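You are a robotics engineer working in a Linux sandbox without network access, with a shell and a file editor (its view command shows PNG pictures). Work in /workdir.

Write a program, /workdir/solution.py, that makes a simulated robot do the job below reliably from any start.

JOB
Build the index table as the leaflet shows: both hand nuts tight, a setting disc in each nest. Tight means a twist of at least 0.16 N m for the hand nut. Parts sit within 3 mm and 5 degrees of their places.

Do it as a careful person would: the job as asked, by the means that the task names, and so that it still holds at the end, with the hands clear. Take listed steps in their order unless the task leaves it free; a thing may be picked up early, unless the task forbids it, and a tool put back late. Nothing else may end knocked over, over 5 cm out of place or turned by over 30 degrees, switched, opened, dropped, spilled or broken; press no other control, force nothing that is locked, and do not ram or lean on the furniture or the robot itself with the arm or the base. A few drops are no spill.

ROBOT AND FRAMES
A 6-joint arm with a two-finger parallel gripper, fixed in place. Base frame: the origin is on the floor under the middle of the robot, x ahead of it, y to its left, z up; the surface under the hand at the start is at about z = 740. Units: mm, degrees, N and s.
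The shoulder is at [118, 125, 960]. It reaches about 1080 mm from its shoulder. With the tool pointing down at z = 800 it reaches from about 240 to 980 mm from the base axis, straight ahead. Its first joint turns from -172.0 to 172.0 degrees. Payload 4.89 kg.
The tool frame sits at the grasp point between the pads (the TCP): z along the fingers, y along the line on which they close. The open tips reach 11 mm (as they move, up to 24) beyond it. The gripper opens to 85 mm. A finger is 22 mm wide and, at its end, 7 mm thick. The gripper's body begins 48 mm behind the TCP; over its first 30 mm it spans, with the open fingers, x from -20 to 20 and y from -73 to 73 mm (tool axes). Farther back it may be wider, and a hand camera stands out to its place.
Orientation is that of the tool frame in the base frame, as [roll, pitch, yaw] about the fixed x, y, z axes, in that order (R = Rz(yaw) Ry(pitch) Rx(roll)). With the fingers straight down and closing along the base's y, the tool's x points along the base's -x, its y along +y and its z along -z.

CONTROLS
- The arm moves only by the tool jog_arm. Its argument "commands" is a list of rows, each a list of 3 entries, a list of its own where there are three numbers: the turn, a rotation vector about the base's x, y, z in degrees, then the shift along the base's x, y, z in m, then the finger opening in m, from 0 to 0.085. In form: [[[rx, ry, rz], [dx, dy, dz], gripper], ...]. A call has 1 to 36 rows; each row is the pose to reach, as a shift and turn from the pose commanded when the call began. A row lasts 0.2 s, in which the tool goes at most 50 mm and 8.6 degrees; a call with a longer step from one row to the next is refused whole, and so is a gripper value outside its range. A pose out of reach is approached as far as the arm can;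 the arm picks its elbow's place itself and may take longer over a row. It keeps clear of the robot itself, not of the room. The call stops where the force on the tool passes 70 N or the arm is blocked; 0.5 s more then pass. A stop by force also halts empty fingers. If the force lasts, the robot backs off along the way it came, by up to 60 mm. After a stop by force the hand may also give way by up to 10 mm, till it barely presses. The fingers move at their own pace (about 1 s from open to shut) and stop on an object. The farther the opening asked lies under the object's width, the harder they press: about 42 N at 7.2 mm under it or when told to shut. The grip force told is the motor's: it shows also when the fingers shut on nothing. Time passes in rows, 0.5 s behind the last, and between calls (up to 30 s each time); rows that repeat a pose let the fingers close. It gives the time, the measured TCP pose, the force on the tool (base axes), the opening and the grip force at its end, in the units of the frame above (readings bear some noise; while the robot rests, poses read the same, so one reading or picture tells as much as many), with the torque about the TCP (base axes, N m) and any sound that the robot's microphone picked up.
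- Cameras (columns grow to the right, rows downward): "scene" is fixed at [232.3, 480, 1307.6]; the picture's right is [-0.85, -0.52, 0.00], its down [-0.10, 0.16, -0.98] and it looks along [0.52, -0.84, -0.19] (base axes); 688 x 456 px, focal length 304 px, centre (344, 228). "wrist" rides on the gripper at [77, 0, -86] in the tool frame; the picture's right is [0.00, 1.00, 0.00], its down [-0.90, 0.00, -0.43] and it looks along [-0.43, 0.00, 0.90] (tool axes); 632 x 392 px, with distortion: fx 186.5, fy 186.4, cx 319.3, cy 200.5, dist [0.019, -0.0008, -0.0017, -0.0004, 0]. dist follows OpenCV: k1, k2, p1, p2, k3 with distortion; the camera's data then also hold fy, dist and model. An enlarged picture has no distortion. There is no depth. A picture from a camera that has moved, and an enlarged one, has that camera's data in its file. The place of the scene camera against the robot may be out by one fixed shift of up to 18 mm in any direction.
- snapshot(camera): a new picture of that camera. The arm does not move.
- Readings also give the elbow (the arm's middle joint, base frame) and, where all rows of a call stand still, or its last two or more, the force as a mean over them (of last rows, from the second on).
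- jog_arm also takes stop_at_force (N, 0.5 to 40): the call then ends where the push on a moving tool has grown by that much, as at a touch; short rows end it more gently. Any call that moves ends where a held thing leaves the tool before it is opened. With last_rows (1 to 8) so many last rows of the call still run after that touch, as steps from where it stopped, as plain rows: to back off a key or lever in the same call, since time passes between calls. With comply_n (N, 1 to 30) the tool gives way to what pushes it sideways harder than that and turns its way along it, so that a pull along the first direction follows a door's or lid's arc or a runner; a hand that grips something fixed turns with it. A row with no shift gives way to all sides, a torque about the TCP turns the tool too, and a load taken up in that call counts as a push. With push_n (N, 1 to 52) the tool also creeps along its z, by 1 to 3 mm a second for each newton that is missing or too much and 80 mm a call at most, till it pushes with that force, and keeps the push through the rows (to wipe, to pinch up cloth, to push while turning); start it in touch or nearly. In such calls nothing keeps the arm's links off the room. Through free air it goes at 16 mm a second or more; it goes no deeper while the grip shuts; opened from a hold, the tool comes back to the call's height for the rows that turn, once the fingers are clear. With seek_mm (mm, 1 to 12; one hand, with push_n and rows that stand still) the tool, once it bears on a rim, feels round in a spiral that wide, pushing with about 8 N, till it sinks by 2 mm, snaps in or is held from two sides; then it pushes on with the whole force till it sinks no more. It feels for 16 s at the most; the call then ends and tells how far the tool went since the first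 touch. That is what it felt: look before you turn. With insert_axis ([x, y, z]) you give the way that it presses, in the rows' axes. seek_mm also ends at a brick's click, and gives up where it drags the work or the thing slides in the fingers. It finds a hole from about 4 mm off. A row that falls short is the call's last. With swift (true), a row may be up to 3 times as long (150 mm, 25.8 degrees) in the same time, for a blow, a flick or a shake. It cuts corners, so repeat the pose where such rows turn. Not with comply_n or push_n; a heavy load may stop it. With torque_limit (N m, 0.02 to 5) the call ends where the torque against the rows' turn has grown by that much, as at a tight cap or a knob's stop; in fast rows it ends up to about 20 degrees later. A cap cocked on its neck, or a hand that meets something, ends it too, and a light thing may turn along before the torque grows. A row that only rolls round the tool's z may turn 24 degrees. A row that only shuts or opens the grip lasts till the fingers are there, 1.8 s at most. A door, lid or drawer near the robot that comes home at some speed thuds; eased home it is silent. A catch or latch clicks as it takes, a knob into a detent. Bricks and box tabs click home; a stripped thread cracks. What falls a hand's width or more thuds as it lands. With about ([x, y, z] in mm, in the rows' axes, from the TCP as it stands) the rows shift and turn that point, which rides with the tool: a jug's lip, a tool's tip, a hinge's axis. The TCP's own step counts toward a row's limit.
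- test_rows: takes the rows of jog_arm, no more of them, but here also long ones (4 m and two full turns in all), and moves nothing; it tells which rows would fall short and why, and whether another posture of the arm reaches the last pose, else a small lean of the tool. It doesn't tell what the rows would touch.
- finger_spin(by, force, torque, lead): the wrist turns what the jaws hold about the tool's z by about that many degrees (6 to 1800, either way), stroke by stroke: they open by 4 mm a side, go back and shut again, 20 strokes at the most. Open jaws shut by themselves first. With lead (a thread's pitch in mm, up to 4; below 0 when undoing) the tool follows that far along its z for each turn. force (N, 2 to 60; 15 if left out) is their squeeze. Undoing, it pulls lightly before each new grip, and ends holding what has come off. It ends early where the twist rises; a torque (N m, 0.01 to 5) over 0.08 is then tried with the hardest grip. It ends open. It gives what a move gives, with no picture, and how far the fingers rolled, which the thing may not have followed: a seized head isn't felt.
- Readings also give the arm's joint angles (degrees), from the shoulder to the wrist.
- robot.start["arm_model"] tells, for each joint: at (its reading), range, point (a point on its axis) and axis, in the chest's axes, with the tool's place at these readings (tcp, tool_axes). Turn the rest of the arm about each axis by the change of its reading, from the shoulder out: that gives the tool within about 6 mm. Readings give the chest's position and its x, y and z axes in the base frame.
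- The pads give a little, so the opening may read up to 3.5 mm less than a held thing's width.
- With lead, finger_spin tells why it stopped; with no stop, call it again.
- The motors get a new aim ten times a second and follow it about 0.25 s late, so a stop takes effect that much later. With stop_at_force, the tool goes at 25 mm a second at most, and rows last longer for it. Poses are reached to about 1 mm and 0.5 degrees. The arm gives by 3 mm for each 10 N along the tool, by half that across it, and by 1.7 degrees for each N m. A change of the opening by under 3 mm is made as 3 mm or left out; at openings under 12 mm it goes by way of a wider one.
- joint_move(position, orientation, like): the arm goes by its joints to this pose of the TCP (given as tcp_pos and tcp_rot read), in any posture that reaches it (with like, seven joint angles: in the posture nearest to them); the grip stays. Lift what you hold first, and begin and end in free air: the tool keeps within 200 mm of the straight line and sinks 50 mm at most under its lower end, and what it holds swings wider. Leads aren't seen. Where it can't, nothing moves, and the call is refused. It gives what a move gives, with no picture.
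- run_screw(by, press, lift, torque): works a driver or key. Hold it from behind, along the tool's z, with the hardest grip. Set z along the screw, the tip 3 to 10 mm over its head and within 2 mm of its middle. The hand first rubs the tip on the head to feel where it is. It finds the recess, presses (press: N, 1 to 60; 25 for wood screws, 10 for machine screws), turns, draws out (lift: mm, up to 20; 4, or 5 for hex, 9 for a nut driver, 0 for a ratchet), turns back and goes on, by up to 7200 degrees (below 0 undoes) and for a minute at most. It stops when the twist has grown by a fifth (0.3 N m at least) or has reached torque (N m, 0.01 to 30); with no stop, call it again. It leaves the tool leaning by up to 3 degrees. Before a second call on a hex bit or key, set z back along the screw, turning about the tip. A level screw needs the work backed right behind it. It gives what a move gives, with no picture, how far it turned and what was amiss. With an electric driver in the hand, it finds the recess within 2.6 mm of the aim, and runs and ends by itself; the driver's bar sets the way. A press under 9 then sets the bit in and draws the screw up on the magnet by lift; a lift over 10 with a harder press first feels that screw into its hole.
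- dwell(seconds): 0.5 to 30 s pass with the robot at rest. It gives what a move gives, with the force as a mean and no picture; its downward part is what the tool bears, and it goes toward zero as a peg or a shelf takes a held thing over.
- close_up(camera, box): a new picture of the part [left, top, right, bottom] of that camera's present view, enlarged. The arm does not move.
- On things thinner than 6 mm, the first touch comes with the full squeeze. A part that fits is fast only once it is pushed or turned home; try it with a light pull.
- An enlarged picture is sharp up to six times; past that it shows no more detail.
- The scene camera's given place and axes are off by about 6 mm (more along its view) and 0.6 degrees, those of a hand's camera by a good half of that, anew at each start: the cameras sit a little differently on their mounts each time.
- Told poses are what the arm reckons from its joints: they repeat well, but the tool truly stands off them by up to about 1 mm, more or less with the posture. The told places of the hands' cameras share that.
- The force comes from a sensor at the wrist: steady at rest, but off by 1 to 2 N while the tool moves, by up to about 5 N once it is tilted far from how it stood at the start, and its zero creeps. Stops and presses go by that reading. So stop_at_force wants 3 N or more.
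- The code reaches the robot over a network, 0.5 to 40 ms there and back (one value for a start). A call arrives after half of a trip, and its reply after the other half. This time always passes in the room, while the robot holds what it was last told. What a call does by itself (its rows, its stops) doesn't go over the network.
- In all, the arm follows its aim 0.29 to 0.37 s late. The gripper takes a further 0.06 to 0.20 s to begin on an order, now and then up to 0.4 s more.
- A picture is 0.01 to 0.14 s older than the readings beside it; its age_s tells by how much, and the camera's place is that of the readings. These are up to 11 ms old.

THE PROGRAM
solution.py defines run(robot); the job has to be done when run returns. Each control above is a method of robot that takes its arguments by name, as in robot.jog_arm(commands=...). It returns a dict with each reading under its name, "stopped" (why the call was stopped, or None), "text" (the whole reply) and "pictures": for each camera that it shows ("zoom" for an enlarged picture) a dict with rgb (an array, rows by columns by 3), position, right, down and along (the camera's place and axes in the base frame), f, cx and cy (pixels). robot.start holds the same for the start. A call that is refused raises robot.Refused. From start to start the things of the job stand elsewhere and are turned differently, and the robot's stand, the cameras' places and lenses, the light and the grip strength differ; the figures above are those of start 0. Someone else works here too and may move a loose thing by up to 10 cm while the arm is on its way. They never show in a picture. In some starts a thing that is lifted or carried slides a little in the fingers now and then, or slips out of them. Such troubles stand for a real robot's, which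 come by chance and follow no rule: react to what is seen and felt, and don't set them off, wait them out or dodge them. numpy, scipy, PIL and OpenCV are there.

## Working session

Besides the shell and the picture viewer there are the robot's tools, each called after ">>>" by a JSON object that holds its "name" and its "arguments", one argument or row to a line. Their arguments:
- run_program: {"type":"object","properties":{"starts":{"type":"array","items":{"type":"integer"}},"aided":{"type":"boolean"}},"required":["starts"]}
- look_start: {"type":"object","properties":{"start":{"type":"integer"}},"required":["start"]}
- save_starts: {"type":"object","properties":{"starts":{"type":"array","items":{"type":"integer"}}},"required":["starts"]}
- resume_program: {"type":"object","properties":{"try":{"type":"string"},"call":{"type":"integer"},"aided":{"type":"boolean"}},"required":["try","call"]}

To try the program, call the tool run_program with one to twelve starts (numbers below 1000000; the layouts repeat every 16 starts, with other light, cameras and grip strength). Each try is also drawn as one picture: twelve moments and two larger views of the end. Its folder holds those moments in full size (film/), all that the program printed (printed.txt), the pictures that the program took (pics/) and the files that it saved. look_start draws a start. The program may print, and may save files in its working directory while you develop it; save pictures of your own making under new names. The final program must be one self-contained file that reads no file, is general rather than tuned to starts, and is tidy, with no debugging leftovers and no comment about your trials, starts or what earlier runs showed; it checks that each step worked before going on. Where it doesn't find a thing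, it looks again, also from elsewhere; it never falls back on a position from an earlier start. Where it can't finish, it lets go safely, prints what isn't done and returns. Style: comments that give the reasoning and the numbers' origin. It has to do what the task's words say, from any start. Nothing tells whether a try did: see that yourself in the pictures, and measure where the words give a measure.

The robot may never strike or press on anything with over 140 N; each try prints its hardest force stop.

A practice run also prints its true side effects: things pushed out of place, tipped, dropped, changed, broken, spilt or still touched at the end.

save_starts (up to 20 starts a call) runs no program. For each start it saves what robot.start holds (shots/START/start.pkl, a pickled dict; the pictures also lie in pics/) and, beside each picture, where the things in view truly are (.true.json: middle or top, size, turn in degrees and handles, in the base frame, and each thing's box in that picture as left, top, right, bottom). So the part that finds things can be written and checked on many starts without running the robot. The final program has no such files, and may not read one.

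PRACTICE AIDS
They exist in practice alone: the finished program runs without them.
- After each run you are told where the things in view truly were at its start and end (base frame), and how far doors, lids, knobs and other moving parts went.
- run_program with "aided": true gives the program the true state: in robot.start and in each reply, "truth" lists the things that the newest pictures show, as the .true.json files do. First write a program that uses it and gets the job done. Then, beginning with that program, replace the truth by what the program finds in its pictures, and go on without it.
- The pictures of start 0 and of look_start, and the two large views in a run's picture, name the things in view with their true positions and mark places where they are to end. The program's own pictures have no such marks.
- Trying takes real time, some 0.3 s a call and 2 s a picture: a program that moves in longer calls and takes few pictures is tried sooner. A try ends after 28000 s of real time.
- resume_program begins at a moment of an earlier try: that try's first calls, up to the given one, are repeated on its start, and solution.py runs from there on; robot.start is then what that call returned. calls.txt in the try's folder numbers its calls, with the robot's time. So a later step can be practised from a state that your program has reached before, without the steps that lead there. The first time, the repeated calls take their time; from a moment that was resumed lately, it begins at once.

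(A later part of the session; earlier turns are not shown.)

```bash
cd /workdir && cat src/a_shapes.py src/b_vision.py | head -c 29500
```

```text
"""Builds the index table as its leaflet shows.

The wrist camera does all the looking.  Each part is a set of 3-D edges that is fitted to enlarged
pictures; the bed plate, seen from several sides, also calibrates the camera's mount.  Parts are
lowered under a force stop, and each step is checked by depth and by a picture.

Units are mm, degrees, N and N m, in the base frame.  A thing's pose is the vector
[x, y, z of the middle of its foot, yaw, tilt about x, tilt about y].
"""
from collections import namedtuple
from dataclasses import dataclass, replace
from itertools import product

import cv2
import numpy as np
from scipy.spatial.transform import Rotation

UP = np.array([0.0, 0.0, 1.0])
ROUGH_TABLE_Z = 740.0      # from the task; the calibration measures it


class Setback(Exception):
    """A step went wrong in a way that looking again and repeating it may put right."""


class GiveUp(Exception):
    """A step can't be done."""


# ---------------------------------------------------------------------------- geometry

def wrap(angle, period=360.0):
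    return (angle + period / 2) % period - period / 2


def heading(angle):
    a = np.radians(angle)
    return np.stack([np.cos(a), np.sin(a), 0 * a], -1)


def bearing(p):
    return np.degrees(np.arctan2(p[..., 1], p[..., 0]))


def turn(vector):
    return Rotation.from_rotvec(vector, degrees=True).as_matrix()


def turn_of(matrix):
    return Rotation.from_matrix(matrix).as_rotvec(degrees=True)


def attitude(pose):
    return turn([pose[4], pose[5], 0]) @ turn(pose[3] * UP)


def level(position, yaw=0.0):
    return np.r_[position, yaw, 0.0, 0.0]


def tilt(pose):
    return np.hypot(pose[4], pose[5])


def apart(a, b):
    """Horizontal distance."""
    return np.linalg.norm(a[..., :2] - b[..., :2], axis=-1)


def grid(reach, step):
    g = np.arange(-round(reach / step), round(reach / step) + 1) * step
    return np.stack(np.meshgrid(g, g, [0.0]), -1).reshape(-1, 3)


def fingertip(opening):
    """How far the tips lie beyond the TCP: they swing on 57 mm links, from 11 mm (open) to 24 (shut)."""
    return 11 + (np.sqrt(57.15 ** 2 - (opening / 2 - 5.3) ** 2) - 43.3) * 13 / 13.6


# ---------------------------------------------------------------------------- the parts
# Sizes were measured in enlarged pictures.  An edge is a table of rows [point, tangent].  A chamfer
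# is listed with both its edges, as the light decides which of the two shows.

def chain(points):
    step = np.diff(points, axis=0)
    return np.c_[points[:-1] + step / 2, step / np.linalg.norm(step, axis=1, keepdims=True)]


def line(a, b, z, n):
    return chain(np.c_[np.linspace(a, b, n + 1), np.full(n + 1, z)])


def arc(radius, z, n, at=(0, 0), span=(0, 360)):
    a = span[0] + (np.arange(n) + 0.5) * (span[1] - span[0]) / n
    return np.c_[radius * heading(a) + [*at, z], heading(a + 90)]


def rings(n, *radius_z, at=(0, 0)):
    return np.vstack([arc(radius, z, n, at) for radius, z in radius_z])


def copies(edge, *angles):
    return np.vstack([(edge.reshape(-1, 3) @ turn(a * UP).T).reshape(-1, 6) for a in angles])


def mirrored(edge):
    return np.vstack([edge, edge * [1, -1, 1, 1, -1, 1]])


def knob_outline(z):
    a = np.linspace(0, 360, 97)
    return chain(heading(a) * (15.67 + 1.45 * np.cos(np.radians(8 * a)))[:, None] + z * UP)


@dataclass(eq=False)
class Kind:
    name: str
    centred: list           # edges that look the same at any yaw
    solids: list            # upright cylinders (x, y, radius, bottom, top) that hide or obstruct
    turning: list = ()      # edges that tell the yaw
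    period: float = 0       # the turn after which it looks the same; 0 for a round part
    count: int = 1
    width: float = 0        # what the gripper reads on it
    tips: float = 0         # height of the fingertips over its foot in the grip
    blob: tuple = (0, 0)    # range of the largest circle within its outline
    face: object = None     # a ring on which its colour is read
    colour: tuple = ()      # ranges of blueness, greenness and brightness against the table's
    slack: float = 0.3      # how far a true edge may lie from these
    on_side: "Kind" = None  # how it looks after a fall, if it can come to rest like that
    reverse: "Kind" = None  # how it looks with top and underside swapped, if they differ
    turned: "Kind" = None   # for a fallen part: what a quarter turn in the hand makes of it

    def __post_init__(self):
        self.edges = np.vstack([*self.centred, *self.turning])
        self.n_centred = sum(len(e) for e in self.centred)
        self.radius = np.linalg.norm(self.edges[:, :2], axis=1).max()
        self.height = self.edges[:, 2].max()
        self.cloud = np.vstack([arc(r, top, int(r) + 4, (x, y))[:, :3] for x, y, radius, _, top in self.solids
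                                for r in np.arange(radius, 0, -8)])


def bush(name, height, tips, width, colour):
    return Kind(name, [rings(40, (12.5, height), (13, height - 0.5)), rings(30, (7.15, height), (6.3, height - 0.85))],
                [(0, 0, 13, 0, height - 0.5)], width=width, tips=tips, blob=(9, 19), face=arc(10, height, 40),
                colour=colour)


PALE = ((-0.17, -0.04), (-0.04, 0.03), (0.8, 9))
IVORY = ((-0.24, -0.07), (0.01, 0.09), (1.0, 9))
BRASS = ((-0.7, -0.135), (-0.03, 0.25), (0.6, 9))
BRONZE = ((-0.7, -0.17), (-0.12, 0.005), (0.3, 9))
RED = ((-1, -0.15), (-1, -0.09), (0.3, 9))
GREEN = ((-0.15, 0.15), (0.09, 2), (0.2, 9))
BLACK = ((-0.15, 0.02), (-0.06, 0.03), (0, 1.3))

CORNERS = (45, 135, 225, 315)
PEG_CIRCLE = 52.0
STAR_POST = np.array([-55.0, 0.0, 97.0])      # the tips of the posts; the bed's x points to its stripe
DRIVER_POST = np.array([50.0, 0.0, 92.0])
STRIPE_X = 115.5
BED_TOP = 16.0
BED_SIZE = np.array([150, 75, BED_TOP])       # from the middle of its foot

TALL_BUSH = bush("tall bush", 16, 7, 25.7, IVORY)
SHORT_BUSH = bush("short bush", 10, 3, 24.7, BRONZE)
DRIVER = Kind("driver wheel", [arc(6.1, 39, 30)],
              [(0, 0, 17, 0, 32), (0, 0, 14, 32, 39), (0, 0, 61, 0, 15), (55, 0, 27, 0, 5), (74, 0, 3, 5, 15)],
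              [arc(61.05, 15, 70, span=(48, 312)), mirrored(line((48, 39.3), (77, 10.3), 5, 14)),
               arc(3.45, 15, 16, (74.25, 0))],
              period=360, width=33.6, tips=18, blob=(54, 72), face=arc(24, 15, 40), colour=RED)
STAR = Kind("star wheel", [arc(6.1, 31, 30)], [(0, 0, 17, 0, 24), (0, 0, 14, 24, 31), (0, 0, 74, 0, 8)],
            [copies(arc(61.8, 8, 20, (105, 0), (143, 217)), 0, 90, 180, 270),
             copies(mirrored(line((32, 4.3), (72, 4.3), 8, 10)), *CORNERS)],
            period=90, width=33.1, tips=11, blob=(22, 52), face=arc(22, 8, 40), colour=GREEN)
PULLEY = Kind("toothed pulley", [rings(40, (20.05, 20), (6.3, 20))], [(0, 0, 20, 0, 20)],
              width=40.1, tips=6, blob=(16, 25), face=arc(13, 20, 40), colour=PALE)
NUT = Kind("hand nut", [arc(4.25, 21, 30)], [(0, 0, 17, 0, 21)], [knob_outline(21)], period=45, count=2,
           width=31.9, tips=9, blob=(9, 21), face=arc(9, 21, 40), colour=BLACK)
DIAL = Kind("dial plate", [arc(82.1, 8, 70), rings(20, (17.3, 26), (18, 25.3), (6.4, 25.3), (7.1, 26))],
            [(0, 0, 18, 8, 25.5), (0, 0, 82, 0, 8), *[(*PEG_CIRCLE * heading(a)[:2], 7, 8, 15) for a in CORNERS]],
            [copies(rings(16, (6.8, 16), (8, 14.8), at=(PEG_CIRCLE, 0)), *CORNERS)],
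            period=90, width=35.3, tips=11, blob=(70, 92), face=arc(70, 8, 40), colour=PALE)
NEST = Kind("disc nest", [arc(28.6, 16, 80), rings(30, (25.4, 15.2), (26.2, 16), (8.3, 11.4), (9, 12))],
            [(0, 0, 28.5, 0, 11.5)], count=4, width=56.4, tips=3.5, blob=(24, 35), face=arc(16, 12, 40), colour=PALE)
DISC = Kind("setting disc",
            [rings(60, (24.05, 12), (25, 11)), rings(20, *[(r, 12) for r in (21.05, 20.45, 18.05, 17.45)])],
            [(0, 0, 25, 0, 11.5)], count=4, width=49.7, tips=5.5, blob=(21, 32), face=arc(12, 12, 40), colour=BRASS)
PARTS = (TALL_BUSH, SHORT_BUSH, DRIVER, STAR, PULLEY, NUT, DIAL, NEST, DISC)


def add_falls(kind, rims, **underside):
    """On its side a part has its top towards +x and shows the upper halves of its rims.  One with an
    underside of its own can also lie upside down."""
    r = max(kind.width / 2, np.abs(rims[:, 0]).max())
    edges = (rims.reshape(-1, 3) @ turn([0, 90, 0]).T).reshape(-1, 6) + [-kind.height / 2, 0, r, 0, 0, 0]
    kind.on_side = replace(kind, centred=[], turning=[edges[edges[:, 2] > r]], solids=[(0, 0, r, 0, r)],
                           period=360 if underside else 180, face=arc(2, 2 * r, 6), turned=kind)
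    if underside:
        kind.reverse = replace(kind, **underside, reverse=kind, turned=kind.on_side)


add_falls(TALL_BUSH, rings(60, (12.9, 0.3), (12.9, 15.7)))
add_falls(SHORT_BUSH, rings(60, (12.9, 0.3), (12.9, 9.7)))
add_falls(DISC, rings(60, (24.8, 0.5), (24.8, 11.5)))
add_falls(NEST, rings(60, (28.2, 0.4), (28.5, 16)),
          centred=[arc(28.2, 16, 40), arc(8.3, 16, 60)], face=arc(16, 16, 40), solids=[(0, 0, 28.2, 0, 15.5)])
add_falls(PULLEY, np.vstack([rings(60, (20, 0), (20, 20)), arc(6.3, 20, 24)]),
          centred=[rings(40, (20.05, 20), (6.3, 11.5))], face=arc(18, 20, 40), solids=[(0, 0, 20, 0, 11.5)])
add_falls(NUT, rings(60, (9.3, 0), (15.7, 9), (15.7, 21)),
          centred=[rings(30, (4.2, 21), (9.3, 21))], turning=[knob_outline(12)], face=arc(12, 12, 40),
          solids=[(0, 0, 17, 0, 12), (0, 0, 9, 12, 21)])
# A nut lies on its lobes at any roll, so its rims are only roughly known; its brass boss tells it instead.
NUT.on_side = NUT.reverse.turned = replace(NUT.on_side, slack=0.9, face=arc(2, 25, 6, (-7.5, 0)), colour=BRASS)

BED = Kind("bed plate", [],
           [(post[0], 0, radius, BED_TOP, post[2] - drop) for post in (STAR_POST, DRIVER_POST)
            for radius, drop in ((6, 14), (2.4, 0))],
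           [line((105, -70), (105, 70), 16.3, 30), line((126, -70), (126, 70), 16.3, 30),
            mirrored(line((-140, 75), (140, 75), 14.5, 40)), copies(line((150, -68), (150, 68), 14.5, 20), 0, 180),
            arc(3.1, STAR_POST[2], 24, STAR_POST[:2]), arc(3.1, DRIVER_POST[2], 24, DRIVER_POST[:2])], period=360)
BED.cloud = np.vstack([BED.cloud, [p + BED_TOP * UP for p in grid(150, 7.5) if abs(p[1]) <= 75]])


@dataclass(eq=False)
class Thing:
    kind: Kind
    pose: np.ndarray

    def at(self, points):
        """Points of the thing's own frame in the base frame."""
        return points @ attitude(self.pose).T + self.pose[:3]

    def edges(self, rows=slice(None)):
        edges = self.kind.edges[rows]
        return self.at(edges[:, :3]), edges[:, 3:] @ attitude(self.pose).T

    def solids(self):
        """The cylinders stay upright, so on a tilted thing they end at the low side of their tops."""
        slope = np.sin(np.radians(tilt(self.pose)))
        return [(*middle[:2], radius, bottom + self.pose[2], middle[2] - slope * radius)
                for x, y, radius, bottom, top in self.kind.solids for middle in [self.at(np.array([x, y, top]))]]

    @property
    def middle(self):
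        return self.at(self.kind.height / 2 * UP)


# ---------------------------------------------------------------------------- pictures

def sample(image, uv):
    """The image's values at any array of pixel positions (cv2.remap wants them in short rows)."""
    flat = uv.reshape(-1, 2).astype(np.float32)
    rows = np.pad(flat, ((0, 1024 - len(flat) % 1024), (0, 0))).reshape(-1, 1024, 2)
    values = cv2.remap(image, rows, None, cv2.INTER_LINEAR).reshape(-1, *image.shape[2:])
    return values[:len(flat)].reshape(uv.shape[:-1] + image.shape[2:])


def tint(rgb):
    """Blueness, greenness and brightness; the first two hardly depend on the exposure."""
    r, g, b = np.moveaxis(np.float32(rgb), -1, 0)
    total = r + g + b + 20
    return np.stack([(b - r) / total, (2 * g - r - b) / total, total], -1)


class View:
    """A wrist picture with the place of the camera and of the fingers."""

    def __init__(self, picture, tcp, tool, opening, mount):
        self.rgb = picture["rgb"]
        self.tcp, self.tool, self.opening = tcp, tool, opening
        self.told_eye = np.array(picture["position"], float)
        self.told_axes = Rotation.from_matrix([picture[k] for k in ("right", "down", "along")]).as_matrix()
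        self.focal = np.array([picture["f"], picture.get("fy", picture["f"])])
        self.centre = np.array([picture["cx"], picture["cy"]])
        self.distortion = picture.get("dist")
        # The root lifts the contrast of dark parts against their shadows.
        self.image = cv2.GaussianBlur(np.sqrt(np.float32(self.rgb) * 255), (0, 0), 1.0)
        self.fields = {}
        self.remount(mount)

    def remount(self, mount):
        """Corrects the told place of the camera: a shift and a turn in its own axes, and a tilt of the
        whole hand about the base's x and y, which the joints' readings miss by up to half a degree."""
        droop = turn([*mount[6:], 0])
        self.eye = self.tcp + droop @ (self.told_eye + mount[:3] @ self.told_axes - self.tcp)
        self.axes = turn(mount[3:6]) @ self.told_axes @ droop.T

    def project(self, points):
        c = (points - self.eye) @ self.axes.T
        xy = c[..., :2] / np.maximum(c[..., 2:], 1e-3)
        if self.distortion is not None:
            k1, k2, p1, p2, _ = self.distortion
            r2 = np.minimum((xy ** 2).sum(-1, keepdims=True), 9)
            xy = xy * (1 + k1 * r2 + k2 * r2 ** 2 + 2 * (xy @ [p2, p1])[..., None]) + r2 * [p2, p1]
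        return xy * self.focal + self.centre

    def scale(self, points):
        """Pixels per mm."""
        return self.focal[0] / np.maximum((points - self.eye) @ self.axes[2], 10)

    def normals(self, points, tangents):
        t = self.project(points + 0.1 * tangents) - self.project(points)
        return t[:, ::-1] * [1, -1] / (np.linalg.norm(t, axis=1, keepdims=True) + 1e-9)

    def sees(self, points, solids=()):
        """Which points lie in the picture, hidden neither by one of the solids nor by the gripper."""
        uv = self.project(points)
        seen = ((uv > 3) & (uv < np.array(self.rgb.shape[1::-1]) - 4)).all(-1)
        ray = self.eye - points
        for x, y, radius, bottom, top in solids:
            enter, leave = (np.clip((z - points[..., 2]) / ray[..., 2], 0, 1) for z in (bottom, top - 0.5))
            off, flat = points[..., :2] - [x, y], ray[..., :2]
            nearest = np.clip(-(off * flat).sum(-1) / ((flat ** 2).sum(-1) + 1e-9), enter, leave)
            seen &= (leave <= enter) | (np.linalg.norm(off + nearest[..., None] * flat, axis=-1) > radius + 0.5)
        # The fingers fill the slab |x| < 11 of the tool frame and thicken towards the palm.
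        eye, ray = (self.eye - self.tcp) @ self.tool, -ray @ self.tool
        for x in (13, 6, 0, -6, -13):
            t = (x - eye[0]) / np.minimum(ray[..., 0], -1e-6)
            outside = np.abs(eye[1] + t * ray[..., 1]) - self.opening / 2
            behind = fingertip(self.opening) + 2 - eye[2] - t * ray[..., 2]
            seen &= ~((t < 1) & (behind > 0) & ((behind > 55) | ((outside > -1.5) & (outside < 12 + behind))))
        return seen

    def field(self, blur):
        """Edge directions as doubled angles, so that dark-on-light and light-on-dark count alike.
        Their length levels off at 1, so that a faint edge counts nearly as much as a strong one."""
        blur = round(max(blur, 1.0), 1)
        if blur not in self.fields:
            image = cv2.GaussianBlur(self.image, (0, 0), blur / 2)
            gx, gy = cv2.Sobel(image, -1, 1, 0) / 8, cv2.Sobel(image, -1, 0, 1) / 8
            xx, yy, xy = (gx * gx).sum(2), (gy * gy).sum(2), (gx * gy).sum(2)
            faint = 25 / (3 + blur)      # the slope of a step of some 30 grey levels
            field = np.dstack([xx - yy, 2 * xy]) / (xx + yy + faint ** 2)[..., None]
            self.fields[blur] = cv2.GaussianBlur(field, (0, 0), blur / 2)
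        return self.fields[blur]

    def match(self, points, tangents, shifts, step, solids):
        """How well the edges lie on those of the picture, for each of the shifts."""
        seen = self.sees(points, solids)
        nx, ny = self.normals(points, tangents)[seen].T
        field = self.field(step * self.scale(points.mean(0)))
        scores = [(sample(field, self.project(points[seen] + some[:, None])) * np.c_[nx * nx - ny * ny, 2 * nx * ny])
                  .sum((1, 2)) for some in np.array_split(shifts, len(shifts) // 4000 + 1)]
        return np.concatenate(scores) / max(seen.sum(), len(points) / 3)

    def edges_near(self, points, tangents, window):
        """For each point the picture's edge within about `window` mm: its place, normal and weight (0 to 1)."""
        uv, normal = self.project(points), self.normals(points, tangents)
        width = max(window * self.scale(points.mean(0)), 1.5)
        along = np.arange(-np.ceil(2 * width) - 2, np.ceil(2 * width) + 3) / 2
        profile = sample(self.image, uv[:, None] + along[:, None] * normal[:, None])
        slope = np.linalg.norm(profile[:, 2:] - profile[:, :-2], axis=2)
        before, middle, after, along = slope[:, :-2], slope[:, 1:-1], slope[:, 2:], along[2:-2]
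        peak = (middle >= before) & (middle > after)
        best = np.arange(len(uv)), (peak * middle * np.exp(-(along / width) ** 2)).argmax(1)
        a, b, c = before[best], middle[best], after[best]
        offset = along[best[1]] + np.clip((a - c) / np.minimum(a - 2 * b + c, -1e-6) / 4, -0.5, 0.5)
        return uv + offset[:, None] * normal, normal, peak[best] * b ** 2 / (b ** 2 + 25)

    def table_tint(self, blueness=None):
        """The table's tint, which tells the camera's colour cast and exposure, or None if it isn't in view.
        Unless its blueness is known, it is taken to be the bluest large area."""
        t = tint(cv2.blur(self.rgb, (5, 5))).reshape(-1, 3)
        t = t[(t[:, 2] > np.percentile(t[:, 2], 10)) & (np.abs(t[:, 1]) < 0.08)]
        if blueness is None:
            blueness = np.percentile(t[:, 0], 93)
        t = t[np.abs(t[:, 0] - blueness) < 0.03]       # the floor is at least 0.05 less blue, even in shadow
        return np.median(t, 0) if len(t) > 4000 else None


def peaks(scores, shifts, n, gap):
    """The indices of the n best scores whose shifts lie at least `gap` apart."""
    scores = scores.copy()
    for _ in range(n):
        yield scores.argmax()
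        scores[np.linalg.norm(shifts - shifts[scores.argmax()], axis=1) < gap] = -np.inf


def search(view, kind, pose, reach, step, yaws=None, solids=()):
    """The best pose on a grid of shifts and turns around the given one."""
    spots = [np.zeros(3)]
    if kind.n_centred and reach > 3 * step:
        shifts = grid(reach, step)
        scores = view.match(*Thing(kind, pose).edges(slice(kind.n_centred)), shifts, step, solids)
        spots, reach = shifts[list(peaks(scores, shifts, 3, 5))], 2 * step
    loyalty = 0.004 * (yaws is not None)      # where the edges that tell the yaw are hidden, the given one stays
    if not kind.period:
        yaws = [0]
    elif yaws is None:
        yaws = np.arange(0, kind.period, np.degrees(2 * step / kind.radius))
    shifts, found = grid(reach, step), []
    for spot in spots:
        for yaw in yaws:
            thing = Thing(kind, pose + level(spot, yaw))
            scores = view.match(*thing.edges(), shifts, step, [*solids, *thing.solids()])
            found.append((scores.max() - loyalty * abs(yaw), thing.pose + level(shifts[scores.argmax()])))
    return max(found, key=lambda f: f[0])[1]


def fit(views, kind, pose, spread, windows, solids=()):
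    """Draws the edges onto the pictures' by robust least squares, in shrinking windows (mm).

    `spread` tells how far each entry of the pose may plausibly move (0 holds it).  Entries past the
    sixth are the camera's mount.  Returns them and the share of the edges that was found."""
    spread = np.array(spread, float)
    free, x = np.flatnonzero(spread), np.array(pose, float)

    def misses(x):
        if len(x) > 6:
            for view in views:
                view.remount(x[6:])
        points = Thing(kind, x).edges()[0]
        return np.concatenate([((view.project(points[seen]) - uv) * normal).sum(1) / view.scale(points[seen])
                               for view, seen, uv, normal, _ in found])

    for window in np.maximum(windows, kind.slack):
        thing = Thing(kind, x)
        points, tangents = thing.edges()
        visible = [(view, view.sees(points, [*solids, *thing.solids()])) for view in views]
        found = [(view, seen, *view.edges_near(points[seen], tangents[seen], window))
                 for view, seen in visible if seen.sum() >= 10]
        if not found:
            return x, 0.0
        strength, miss = np.concatenate([f[4] for f in found]), misses(x)
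        slope = np.stack([(misses(x + 0.01 * np.eye(len(x))[k]) - miss) / 0.01 for k in free], 1)
        change = np.zeros(len(free))
        for _ in range(6):
            weight = strength / (1 + ((miss + slope @ change) * 3 / window) ** 2) ** 2 / 0.5 ** 2
            change = np.linalg.solve(slope.T @ (slope * weight[:, None]) + np.diag(spread[free] ** -2),
                                     -slope.T @ (weight * miss) - (x - pose)[free] / spread[free] ** 2)
        x[free] += change
        miss = misses(x)
    close = np.abs(miss) < max(kind.slack, 0.8 / views[0].scale(x[:3]))
    return x, (strength * close).sum() / max(len(miss), len(points) / 3)


def locate(view, kind, pose, reach, yaws=None, solids=()):
    """Finds a thing near a pose, keeping its height and tilt.  Returns its pose and the share of edges found."""
    pixel = 1 / view.scale(pose[:3])
    spread = [5, 5, 0, 5 * bool(kind.period), 0, 0]
    pose = search(view, kind, pose, reach, max(1.2, pixel), yaws, solids)
    if kind.period:
        pose, _ = fit([view], kind, pose, spread, (2, 1.2), solids)
    # A second, fine search keeps the fit from settling on the wrong edge of a chamfer.
    pose = search(view, kind, pose, 1.5, max(0.25, pixel / 2), [0], solids)
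    return fit([view], kind, pose, spread, (0.5, 0.35, 0.35), solids)


def refine(views, kind, pose, solids=()):
    """Fits a thing's height and tilt as well."""
    return fit(views, kind, pose, [5, 5, 5, 5 * bool(kind.period), 5, 5], (0.8, 0.5, 0.35, 0.35), solids)


def colour_miss(views, thing, table_tint, solids=(), shifts=np.zeros(3)):
    """How far the thing's colour lies outside that of its kind (0 within), for each of the shifts.
    Glare may spoil the worst of several views, so that one is left out."""
    ring, (low, high), misses = thing.at(thing.kind.face[:, :3]), np.transpose(thing.kind.colour), []
    for view in views:
        seen = view.sees(ring, [*solids, *thing.solids()])
        if seen.any():
            rgb = np.median(sample(view.rgb, view.project(ring[seen] + shifts[..., None, :])), -2)
            colour = against(tint(rgb), table_tint)
            misses.append(np.abs(colour - np.clip(colour, low, high)) @ [1, 1, 0.1])
    return np.sort(misses, 0)[(len(misses) - 1) // 2] if misses else 1.0


def against(tints, table_tint):
    return (tints - table_tint * [1, 1, 0]) / [1, 1, table_tint[2]]


# The table is mapped on square cells that cover the arm's whole reach.
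CELL = 2.5
_AXIS = np.arange(-1200, 1200, CELL, dtype=np.float32)
CELLS = np.stack(np.meshgrid(_AXIS, _AXIS, [np.float32(0)], indexing="ij"), -1)[:, :, 0]


def cell_of(points):
    index = np.clip(np.rint((points[..., :2] - _AXIS[0]) / CELL).astype(int), 0, len(_AXIS) - 1)
    return index[..., 0], index[..., 1]


def depth_within(mask):
    return np.minimum(cv2.distanceTransform(np.uint8(mask), cv2.DIST_L2, 5), 400) * CELL


class Plan:
    """A picture redrawn as seen from straight above, true for things at height z."""

    def __init__(self, view, z, blueness):
        points = CELLS + np.float32([0, 0, z])
        self.seen = cv2.dilate(np.uint8(view.sees(points[::8, ::8])), np.ones((3, 3))).repeat(8, 0).repeat(8, 1) > 0
        self.seen[self.seen] = view.sees(points[self.seen])
        self.table_tint = view.table_tint(blueness)
        self.tints = np.zeros(points.shape, np.float32)
        if self.table_tint is not None:
            rgb = sample(cv2.GaussianBlur(view.rgb, (0, 0), 0.7), view.project(points[self.seen]))
            self.tints[self.seen] = against(tint(rgb), self.table_tint)
        # Grey things are about 0.11 less blue than the table.  Small blue patches are bores or highlights.
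        blue, green, bright = np.moveaxis(self.tints, -1, 0)
        bare = (blue > -0.06) & (np.abs(green) < 0.07) & (bright > 0.5)
        _, labels, stats, _ = cv2.connectedComponentsWithStats(np.uint8(bare), connectivity=4)
        self.bare = bare & (stats[:, 4] * CELL ** 2 > 3000)[labels]

    def blobs(self):
        """Middle and radius of the largest circles that fit into whatever covers the table."""
        depth = depth_within(~self.bare)
        smooth = cv2.GaussianBlur(depth, (0, 0), 0.7)
        tops = (smooth == cv2.dilate(smooth, np.ones((9, 9)))) & (depth > 8) & (depth < 100) & self.seen
        blobs = []
        for radius, middle in sorted(zip(depth[tops], CELLS[tops].astype(float)), key=lambda b: -b[0]):
            if all(apart(middle, other) > size for other, size in blobs):
                blobs.append((middle, radius))
        return blobs

    def stripes(self):
        """Middle and direction across of orange bars of about 21 x 150 mm.  Glare pales the orange."""
        for blueness in (-0.14, -0.18, -0.26):
            _, labels, stats, _ = cv2.connectedComponentsWithStats(
                np.uint8((self.tints[..., 0] < blueness) & (self.tints[..., 2] > 0.7)))
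            for k in np.flatnonzero(np.abs(stats[:, 4] * CELL ** 2 - 3500) < 1500):
                middle, size, angle = cv2.minAreaRect(CELLS[labels == k][:, :2].copy())
                if min(size) < 32 and 130 < max(size) < 170:
                    yield np.r_[middle, 0], angle + 90 * (size[0] > size[1])
```

```bash
cd /workdir && cat src/a_shapes.py src/b_vision.py | tail -c +29501; cat src/c_arm.py
```

```text
# ---------------------------------------------------------------------------- the arm

SHOULDER = np.array([60.0, 0.0, 960.0])      # where the first two joints' axes meet


class Hand(namedtuple("Hand", "tcp yaw lean")):
    """A pose of the tool with its closing line level.  `yaw` points from the TCP to the camera's side;
    at `lean` 0 the fingers point down, and a positive lean swings them towards that side."""

    @property
    def axes(self):
        x = heading(self.yaw)
        return np.c_[x, np.cross(x, UP), -UP] @ turn([0, self.lean, 0])

    def moved(self, shift=0.0, yaw=0.0):
        return Hand(self.tcp + shift, self.yaw + yaw, self.lean)

    def wrist(self):
        """The first joint's angle, the forearm's end and the way from there to the tool's axis.
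        The lengths are the arm model's."""
        axes = self.axes
        point = self.tcp - 242 * axes[:, 2]
        swing = bearing(point - SHOULDER) - np.degrees(np.arcsin(134 / max(134, apart(point, SHOULDER))))
        outward = np.cross(axes[:, 2], heading(swing + 90))
        return swing, point - 100 * outward / np.linalg.norm(outward), outward

    def posture(self):
        """First joint, distance from shoulder to wrist, and last joint."""
        swing, wrist, outward = self.wrist()
        arm = wrist - SHOULDER
        return swing, np.hypot(arm @ heading(swing), arm[2]), bearing(outward @ self.axes * [-1, 1, 1])

    def reachable(self):
        """Upper arm and forearm make 817 mm, the last joint ends at 175 degrees, and with the first one
        past -115 the arm meets the robot's body."""
        swing, stretch, twist = self.posture()
        return 300 < stretch < 806 and abs(twist) < 168 and swing > -114

    def within_reach(self):
        swing, stretch, _ = self.posture()
        return self.moved(-heading(swing) * max(0, stretch - 810))

    def turn_to(self, goal):
        """The turn in yaw to the goal that doesn't take the last joint past its ends."""
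        (swing0, _, twist0), (swing1, _, twist1) = self.posture(), goal.posture()
        rough = wrap(swing1 - swing0) - (twist1 - twist0)
        return rough + wrap(goal.yaw - self.yaw - rough)

    def balls(self, opening):
        """Balls (middles, radii) that cover fingers, links, body, camera and wrist."""
        side, end = opening / 2, fingertip(opening)
        half = [(x, side + 4, end - back, 5) for x in (-6, 6) for back in (5, 14)]
        half += [(0, side + 8, end - 30, 12), (0, side + 10, end - 48, 16), (0, side / 2 + 30, -55, 22)]
        balls = np.array([*half, *np.multiply(half, [1, -1, 1, 1]), (75, 0, -100, 32), (-45, 0, -97, 25),
                          (0, 0, -90, 40), (0, 0, -150, 45), (0, 0, -230, 60)])
        return np.vstack([self.tcp + balls[:, :3] @ self.axes.T, self.wrist()[1]]), np.r_[balls[:, 3], 55]


def facing(position, twist, lean=0.0):
    """The hand at a position with its last joint at about `twist`; 0 has the camera towards the robot."""
    return Hand(position, Hand(position, 0.0, 0.0).posture()[0] + 180 - twist, lean)


class Arm:
    """Absolute poses on top of jog_arm, whose rows count from the pose last commanded."""

    def __init__(self, robot):
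        self.robot, self.reading = robot, robot.start
        self.opening = 85.0          # as commanded
        self.holding = None          # the width of what has to stay between the fingers
        self.aim, self.aim_axes = self.tcp, self.axes
        self.mount = np.zeros(8)
        self.wide = self.view(robot.start["pictures"]["wrist"])

    @property
    def tcp(self):
        return np.array(self.reading["tcp_pos"], float)

    @property
    def axes(self):
        return Rotation.from_euler("xyz", self.reading["tcp_rot"], degrees=True).as_matrix()

    @property
    def hand(self):
        axes = self.aim_axes
        return Hand(self.aim, bearing(axes[:, 1]) + 90, np.degrees(np.arcsin(axes[2, 0])))

    @property
    def width(self):
        return self.reading["gripper_width"]

    @property
    def force(self):
        return np.array(self.reading["contact_force"], float)

    def send(self, hands, **options):
        """One call.  Returns whether it ran to its end."""
        rows = [[turn_of(h.axes @ self.aim_axes.T).tolist(), ((h.tcp - self.aim) / 1000).tolist(), self.opening / 1000]
                for h in hands]
        try:
            self.reading = self.robot.jog_arm(commands=rows, **options)
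        except self.robot.Refused as refusal:
            raise Setback(f"a move was refused: {refusal}") from refusal
        last = hands[-1]
        off, turned = self.tcp - last.tcp, turn_of(self.axes @ last.axes.T)
        giving = "push_n" in options or "comply_n" in options
        stopped = bool(self.reading["stopped"]) or (np.linalg.norm(off) > 10 and not giving)       # or it fell short
        # The commanded pose isn't told.  Each landing scatters round it by about 0.4 mm, so the
        # readings only nudge its estimate, unless the call ended somewhere else.
        wandered = stopped or "comply_n" in options or "seek_mm" in options
        trust = 1.0 if wandered or np.linalg.norm(off) > 2.5 or np.linalg.norm(turned) > 2 else 0.35
        self.aim, self.aim_axes = last.tcp + trust * off, turn(trust * turned) @ last.axes
        if "push_n" in options and not stopped:       # the arm gives by 0.3 mm for each newton
            self.aim = np.r_[(self.aim if wandered else last.tcp)[:2], self.tcp[2] - 0.3 * self.force[2]]
        if self.holding and self.width < self.holding - 6:
            self.holding = None
            raise Setback("the part left the fingers")
        return not stopped

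    def follow(self, hands, step=42.0, turn_step=7.8, rest=1, **options):
        """Passes through poses whose yaws count on from the present one.  Returns False at a stop."""
        rows, last = [], self.hand
        for hand in hands:
            change = np.hypot(hand.yaw - last.yaw, hand.lean - last.lean)
            n = int(max(np.linalg.norm(hand.tcp - last.tcp) / step, change / turn_step)) + 1
            rows += [Hand(*(a + (b - a) * k / n for a, b in zip(last, hand))) for k in range(1, n + 1)]
            last = hand
        rows += rows[-1:] * rest
        while rows:
            # A call's turns are kept under half a turn, where a rotation vector flips.
            n = next((k for k, row in enumerate(rows[:36]) if abs(row.yaw - rows[0].yaw) > 150), 36)
            if not self.send(rows[:n], **options):
                return False
            rows = rows[n:]
        return True

    def move(self, goal, **options):
        """Goes straight to a pose."""
        return self.follow([goal._replace(yaw=self.hand.yaw + self.hand.turn_to(goal))], **options)

    def roll(self, angle, step, **options):
        """Turns on the spot, for which a row may be up to 24 degrees.  Returns False at a stop."""
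        calls = int(abs(angle) // 140) + 1
        return all(self.follow([self.hand.moved(yaw=angle / calls)], turn_step=step, rest=0, **options)
                   for _ in range(calls))

    def feel(self, goal, force, **options):
        """Goes straight to a pose, slowly, until the push has grown by `force`.  Returns whether it got there."""
        return self.move(goal, step=4.5, rest=0, stop_at_force=force, **options)

    def set_opening(self, opening):
        self.opening, self.holding = min(opening, 85.0), None
        self.send([self.hand])

    def view(self, picture):
        return View(picture, self.tcp, self.axes, self.width, self.mount)

    def enlarge(self, box):
        return self.view(self.robot.close_up(camera="wrist", box=[float(b) for b in box])["pictures"]["zoom"])

    def look_at(self, middle, radius):
        """An enlarged picture of a ball.  The camera rides on the tool, so the first picture tells where it lies."""
        wide = self.wide
        point = wide.tcp + wide.tool @ self.axes.T @ (middle - self.tcp)
        size = np.array(wide.rgb.shape[1::-1])
        half = np.minimum(max(33, radius * wide.scale(point)) * size / size[1], size / 2)     # six times at most
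        centre = np.clip(wide.project(point), half, size - half)
        return self.enlarge([*centre - half, *centre + half])
```

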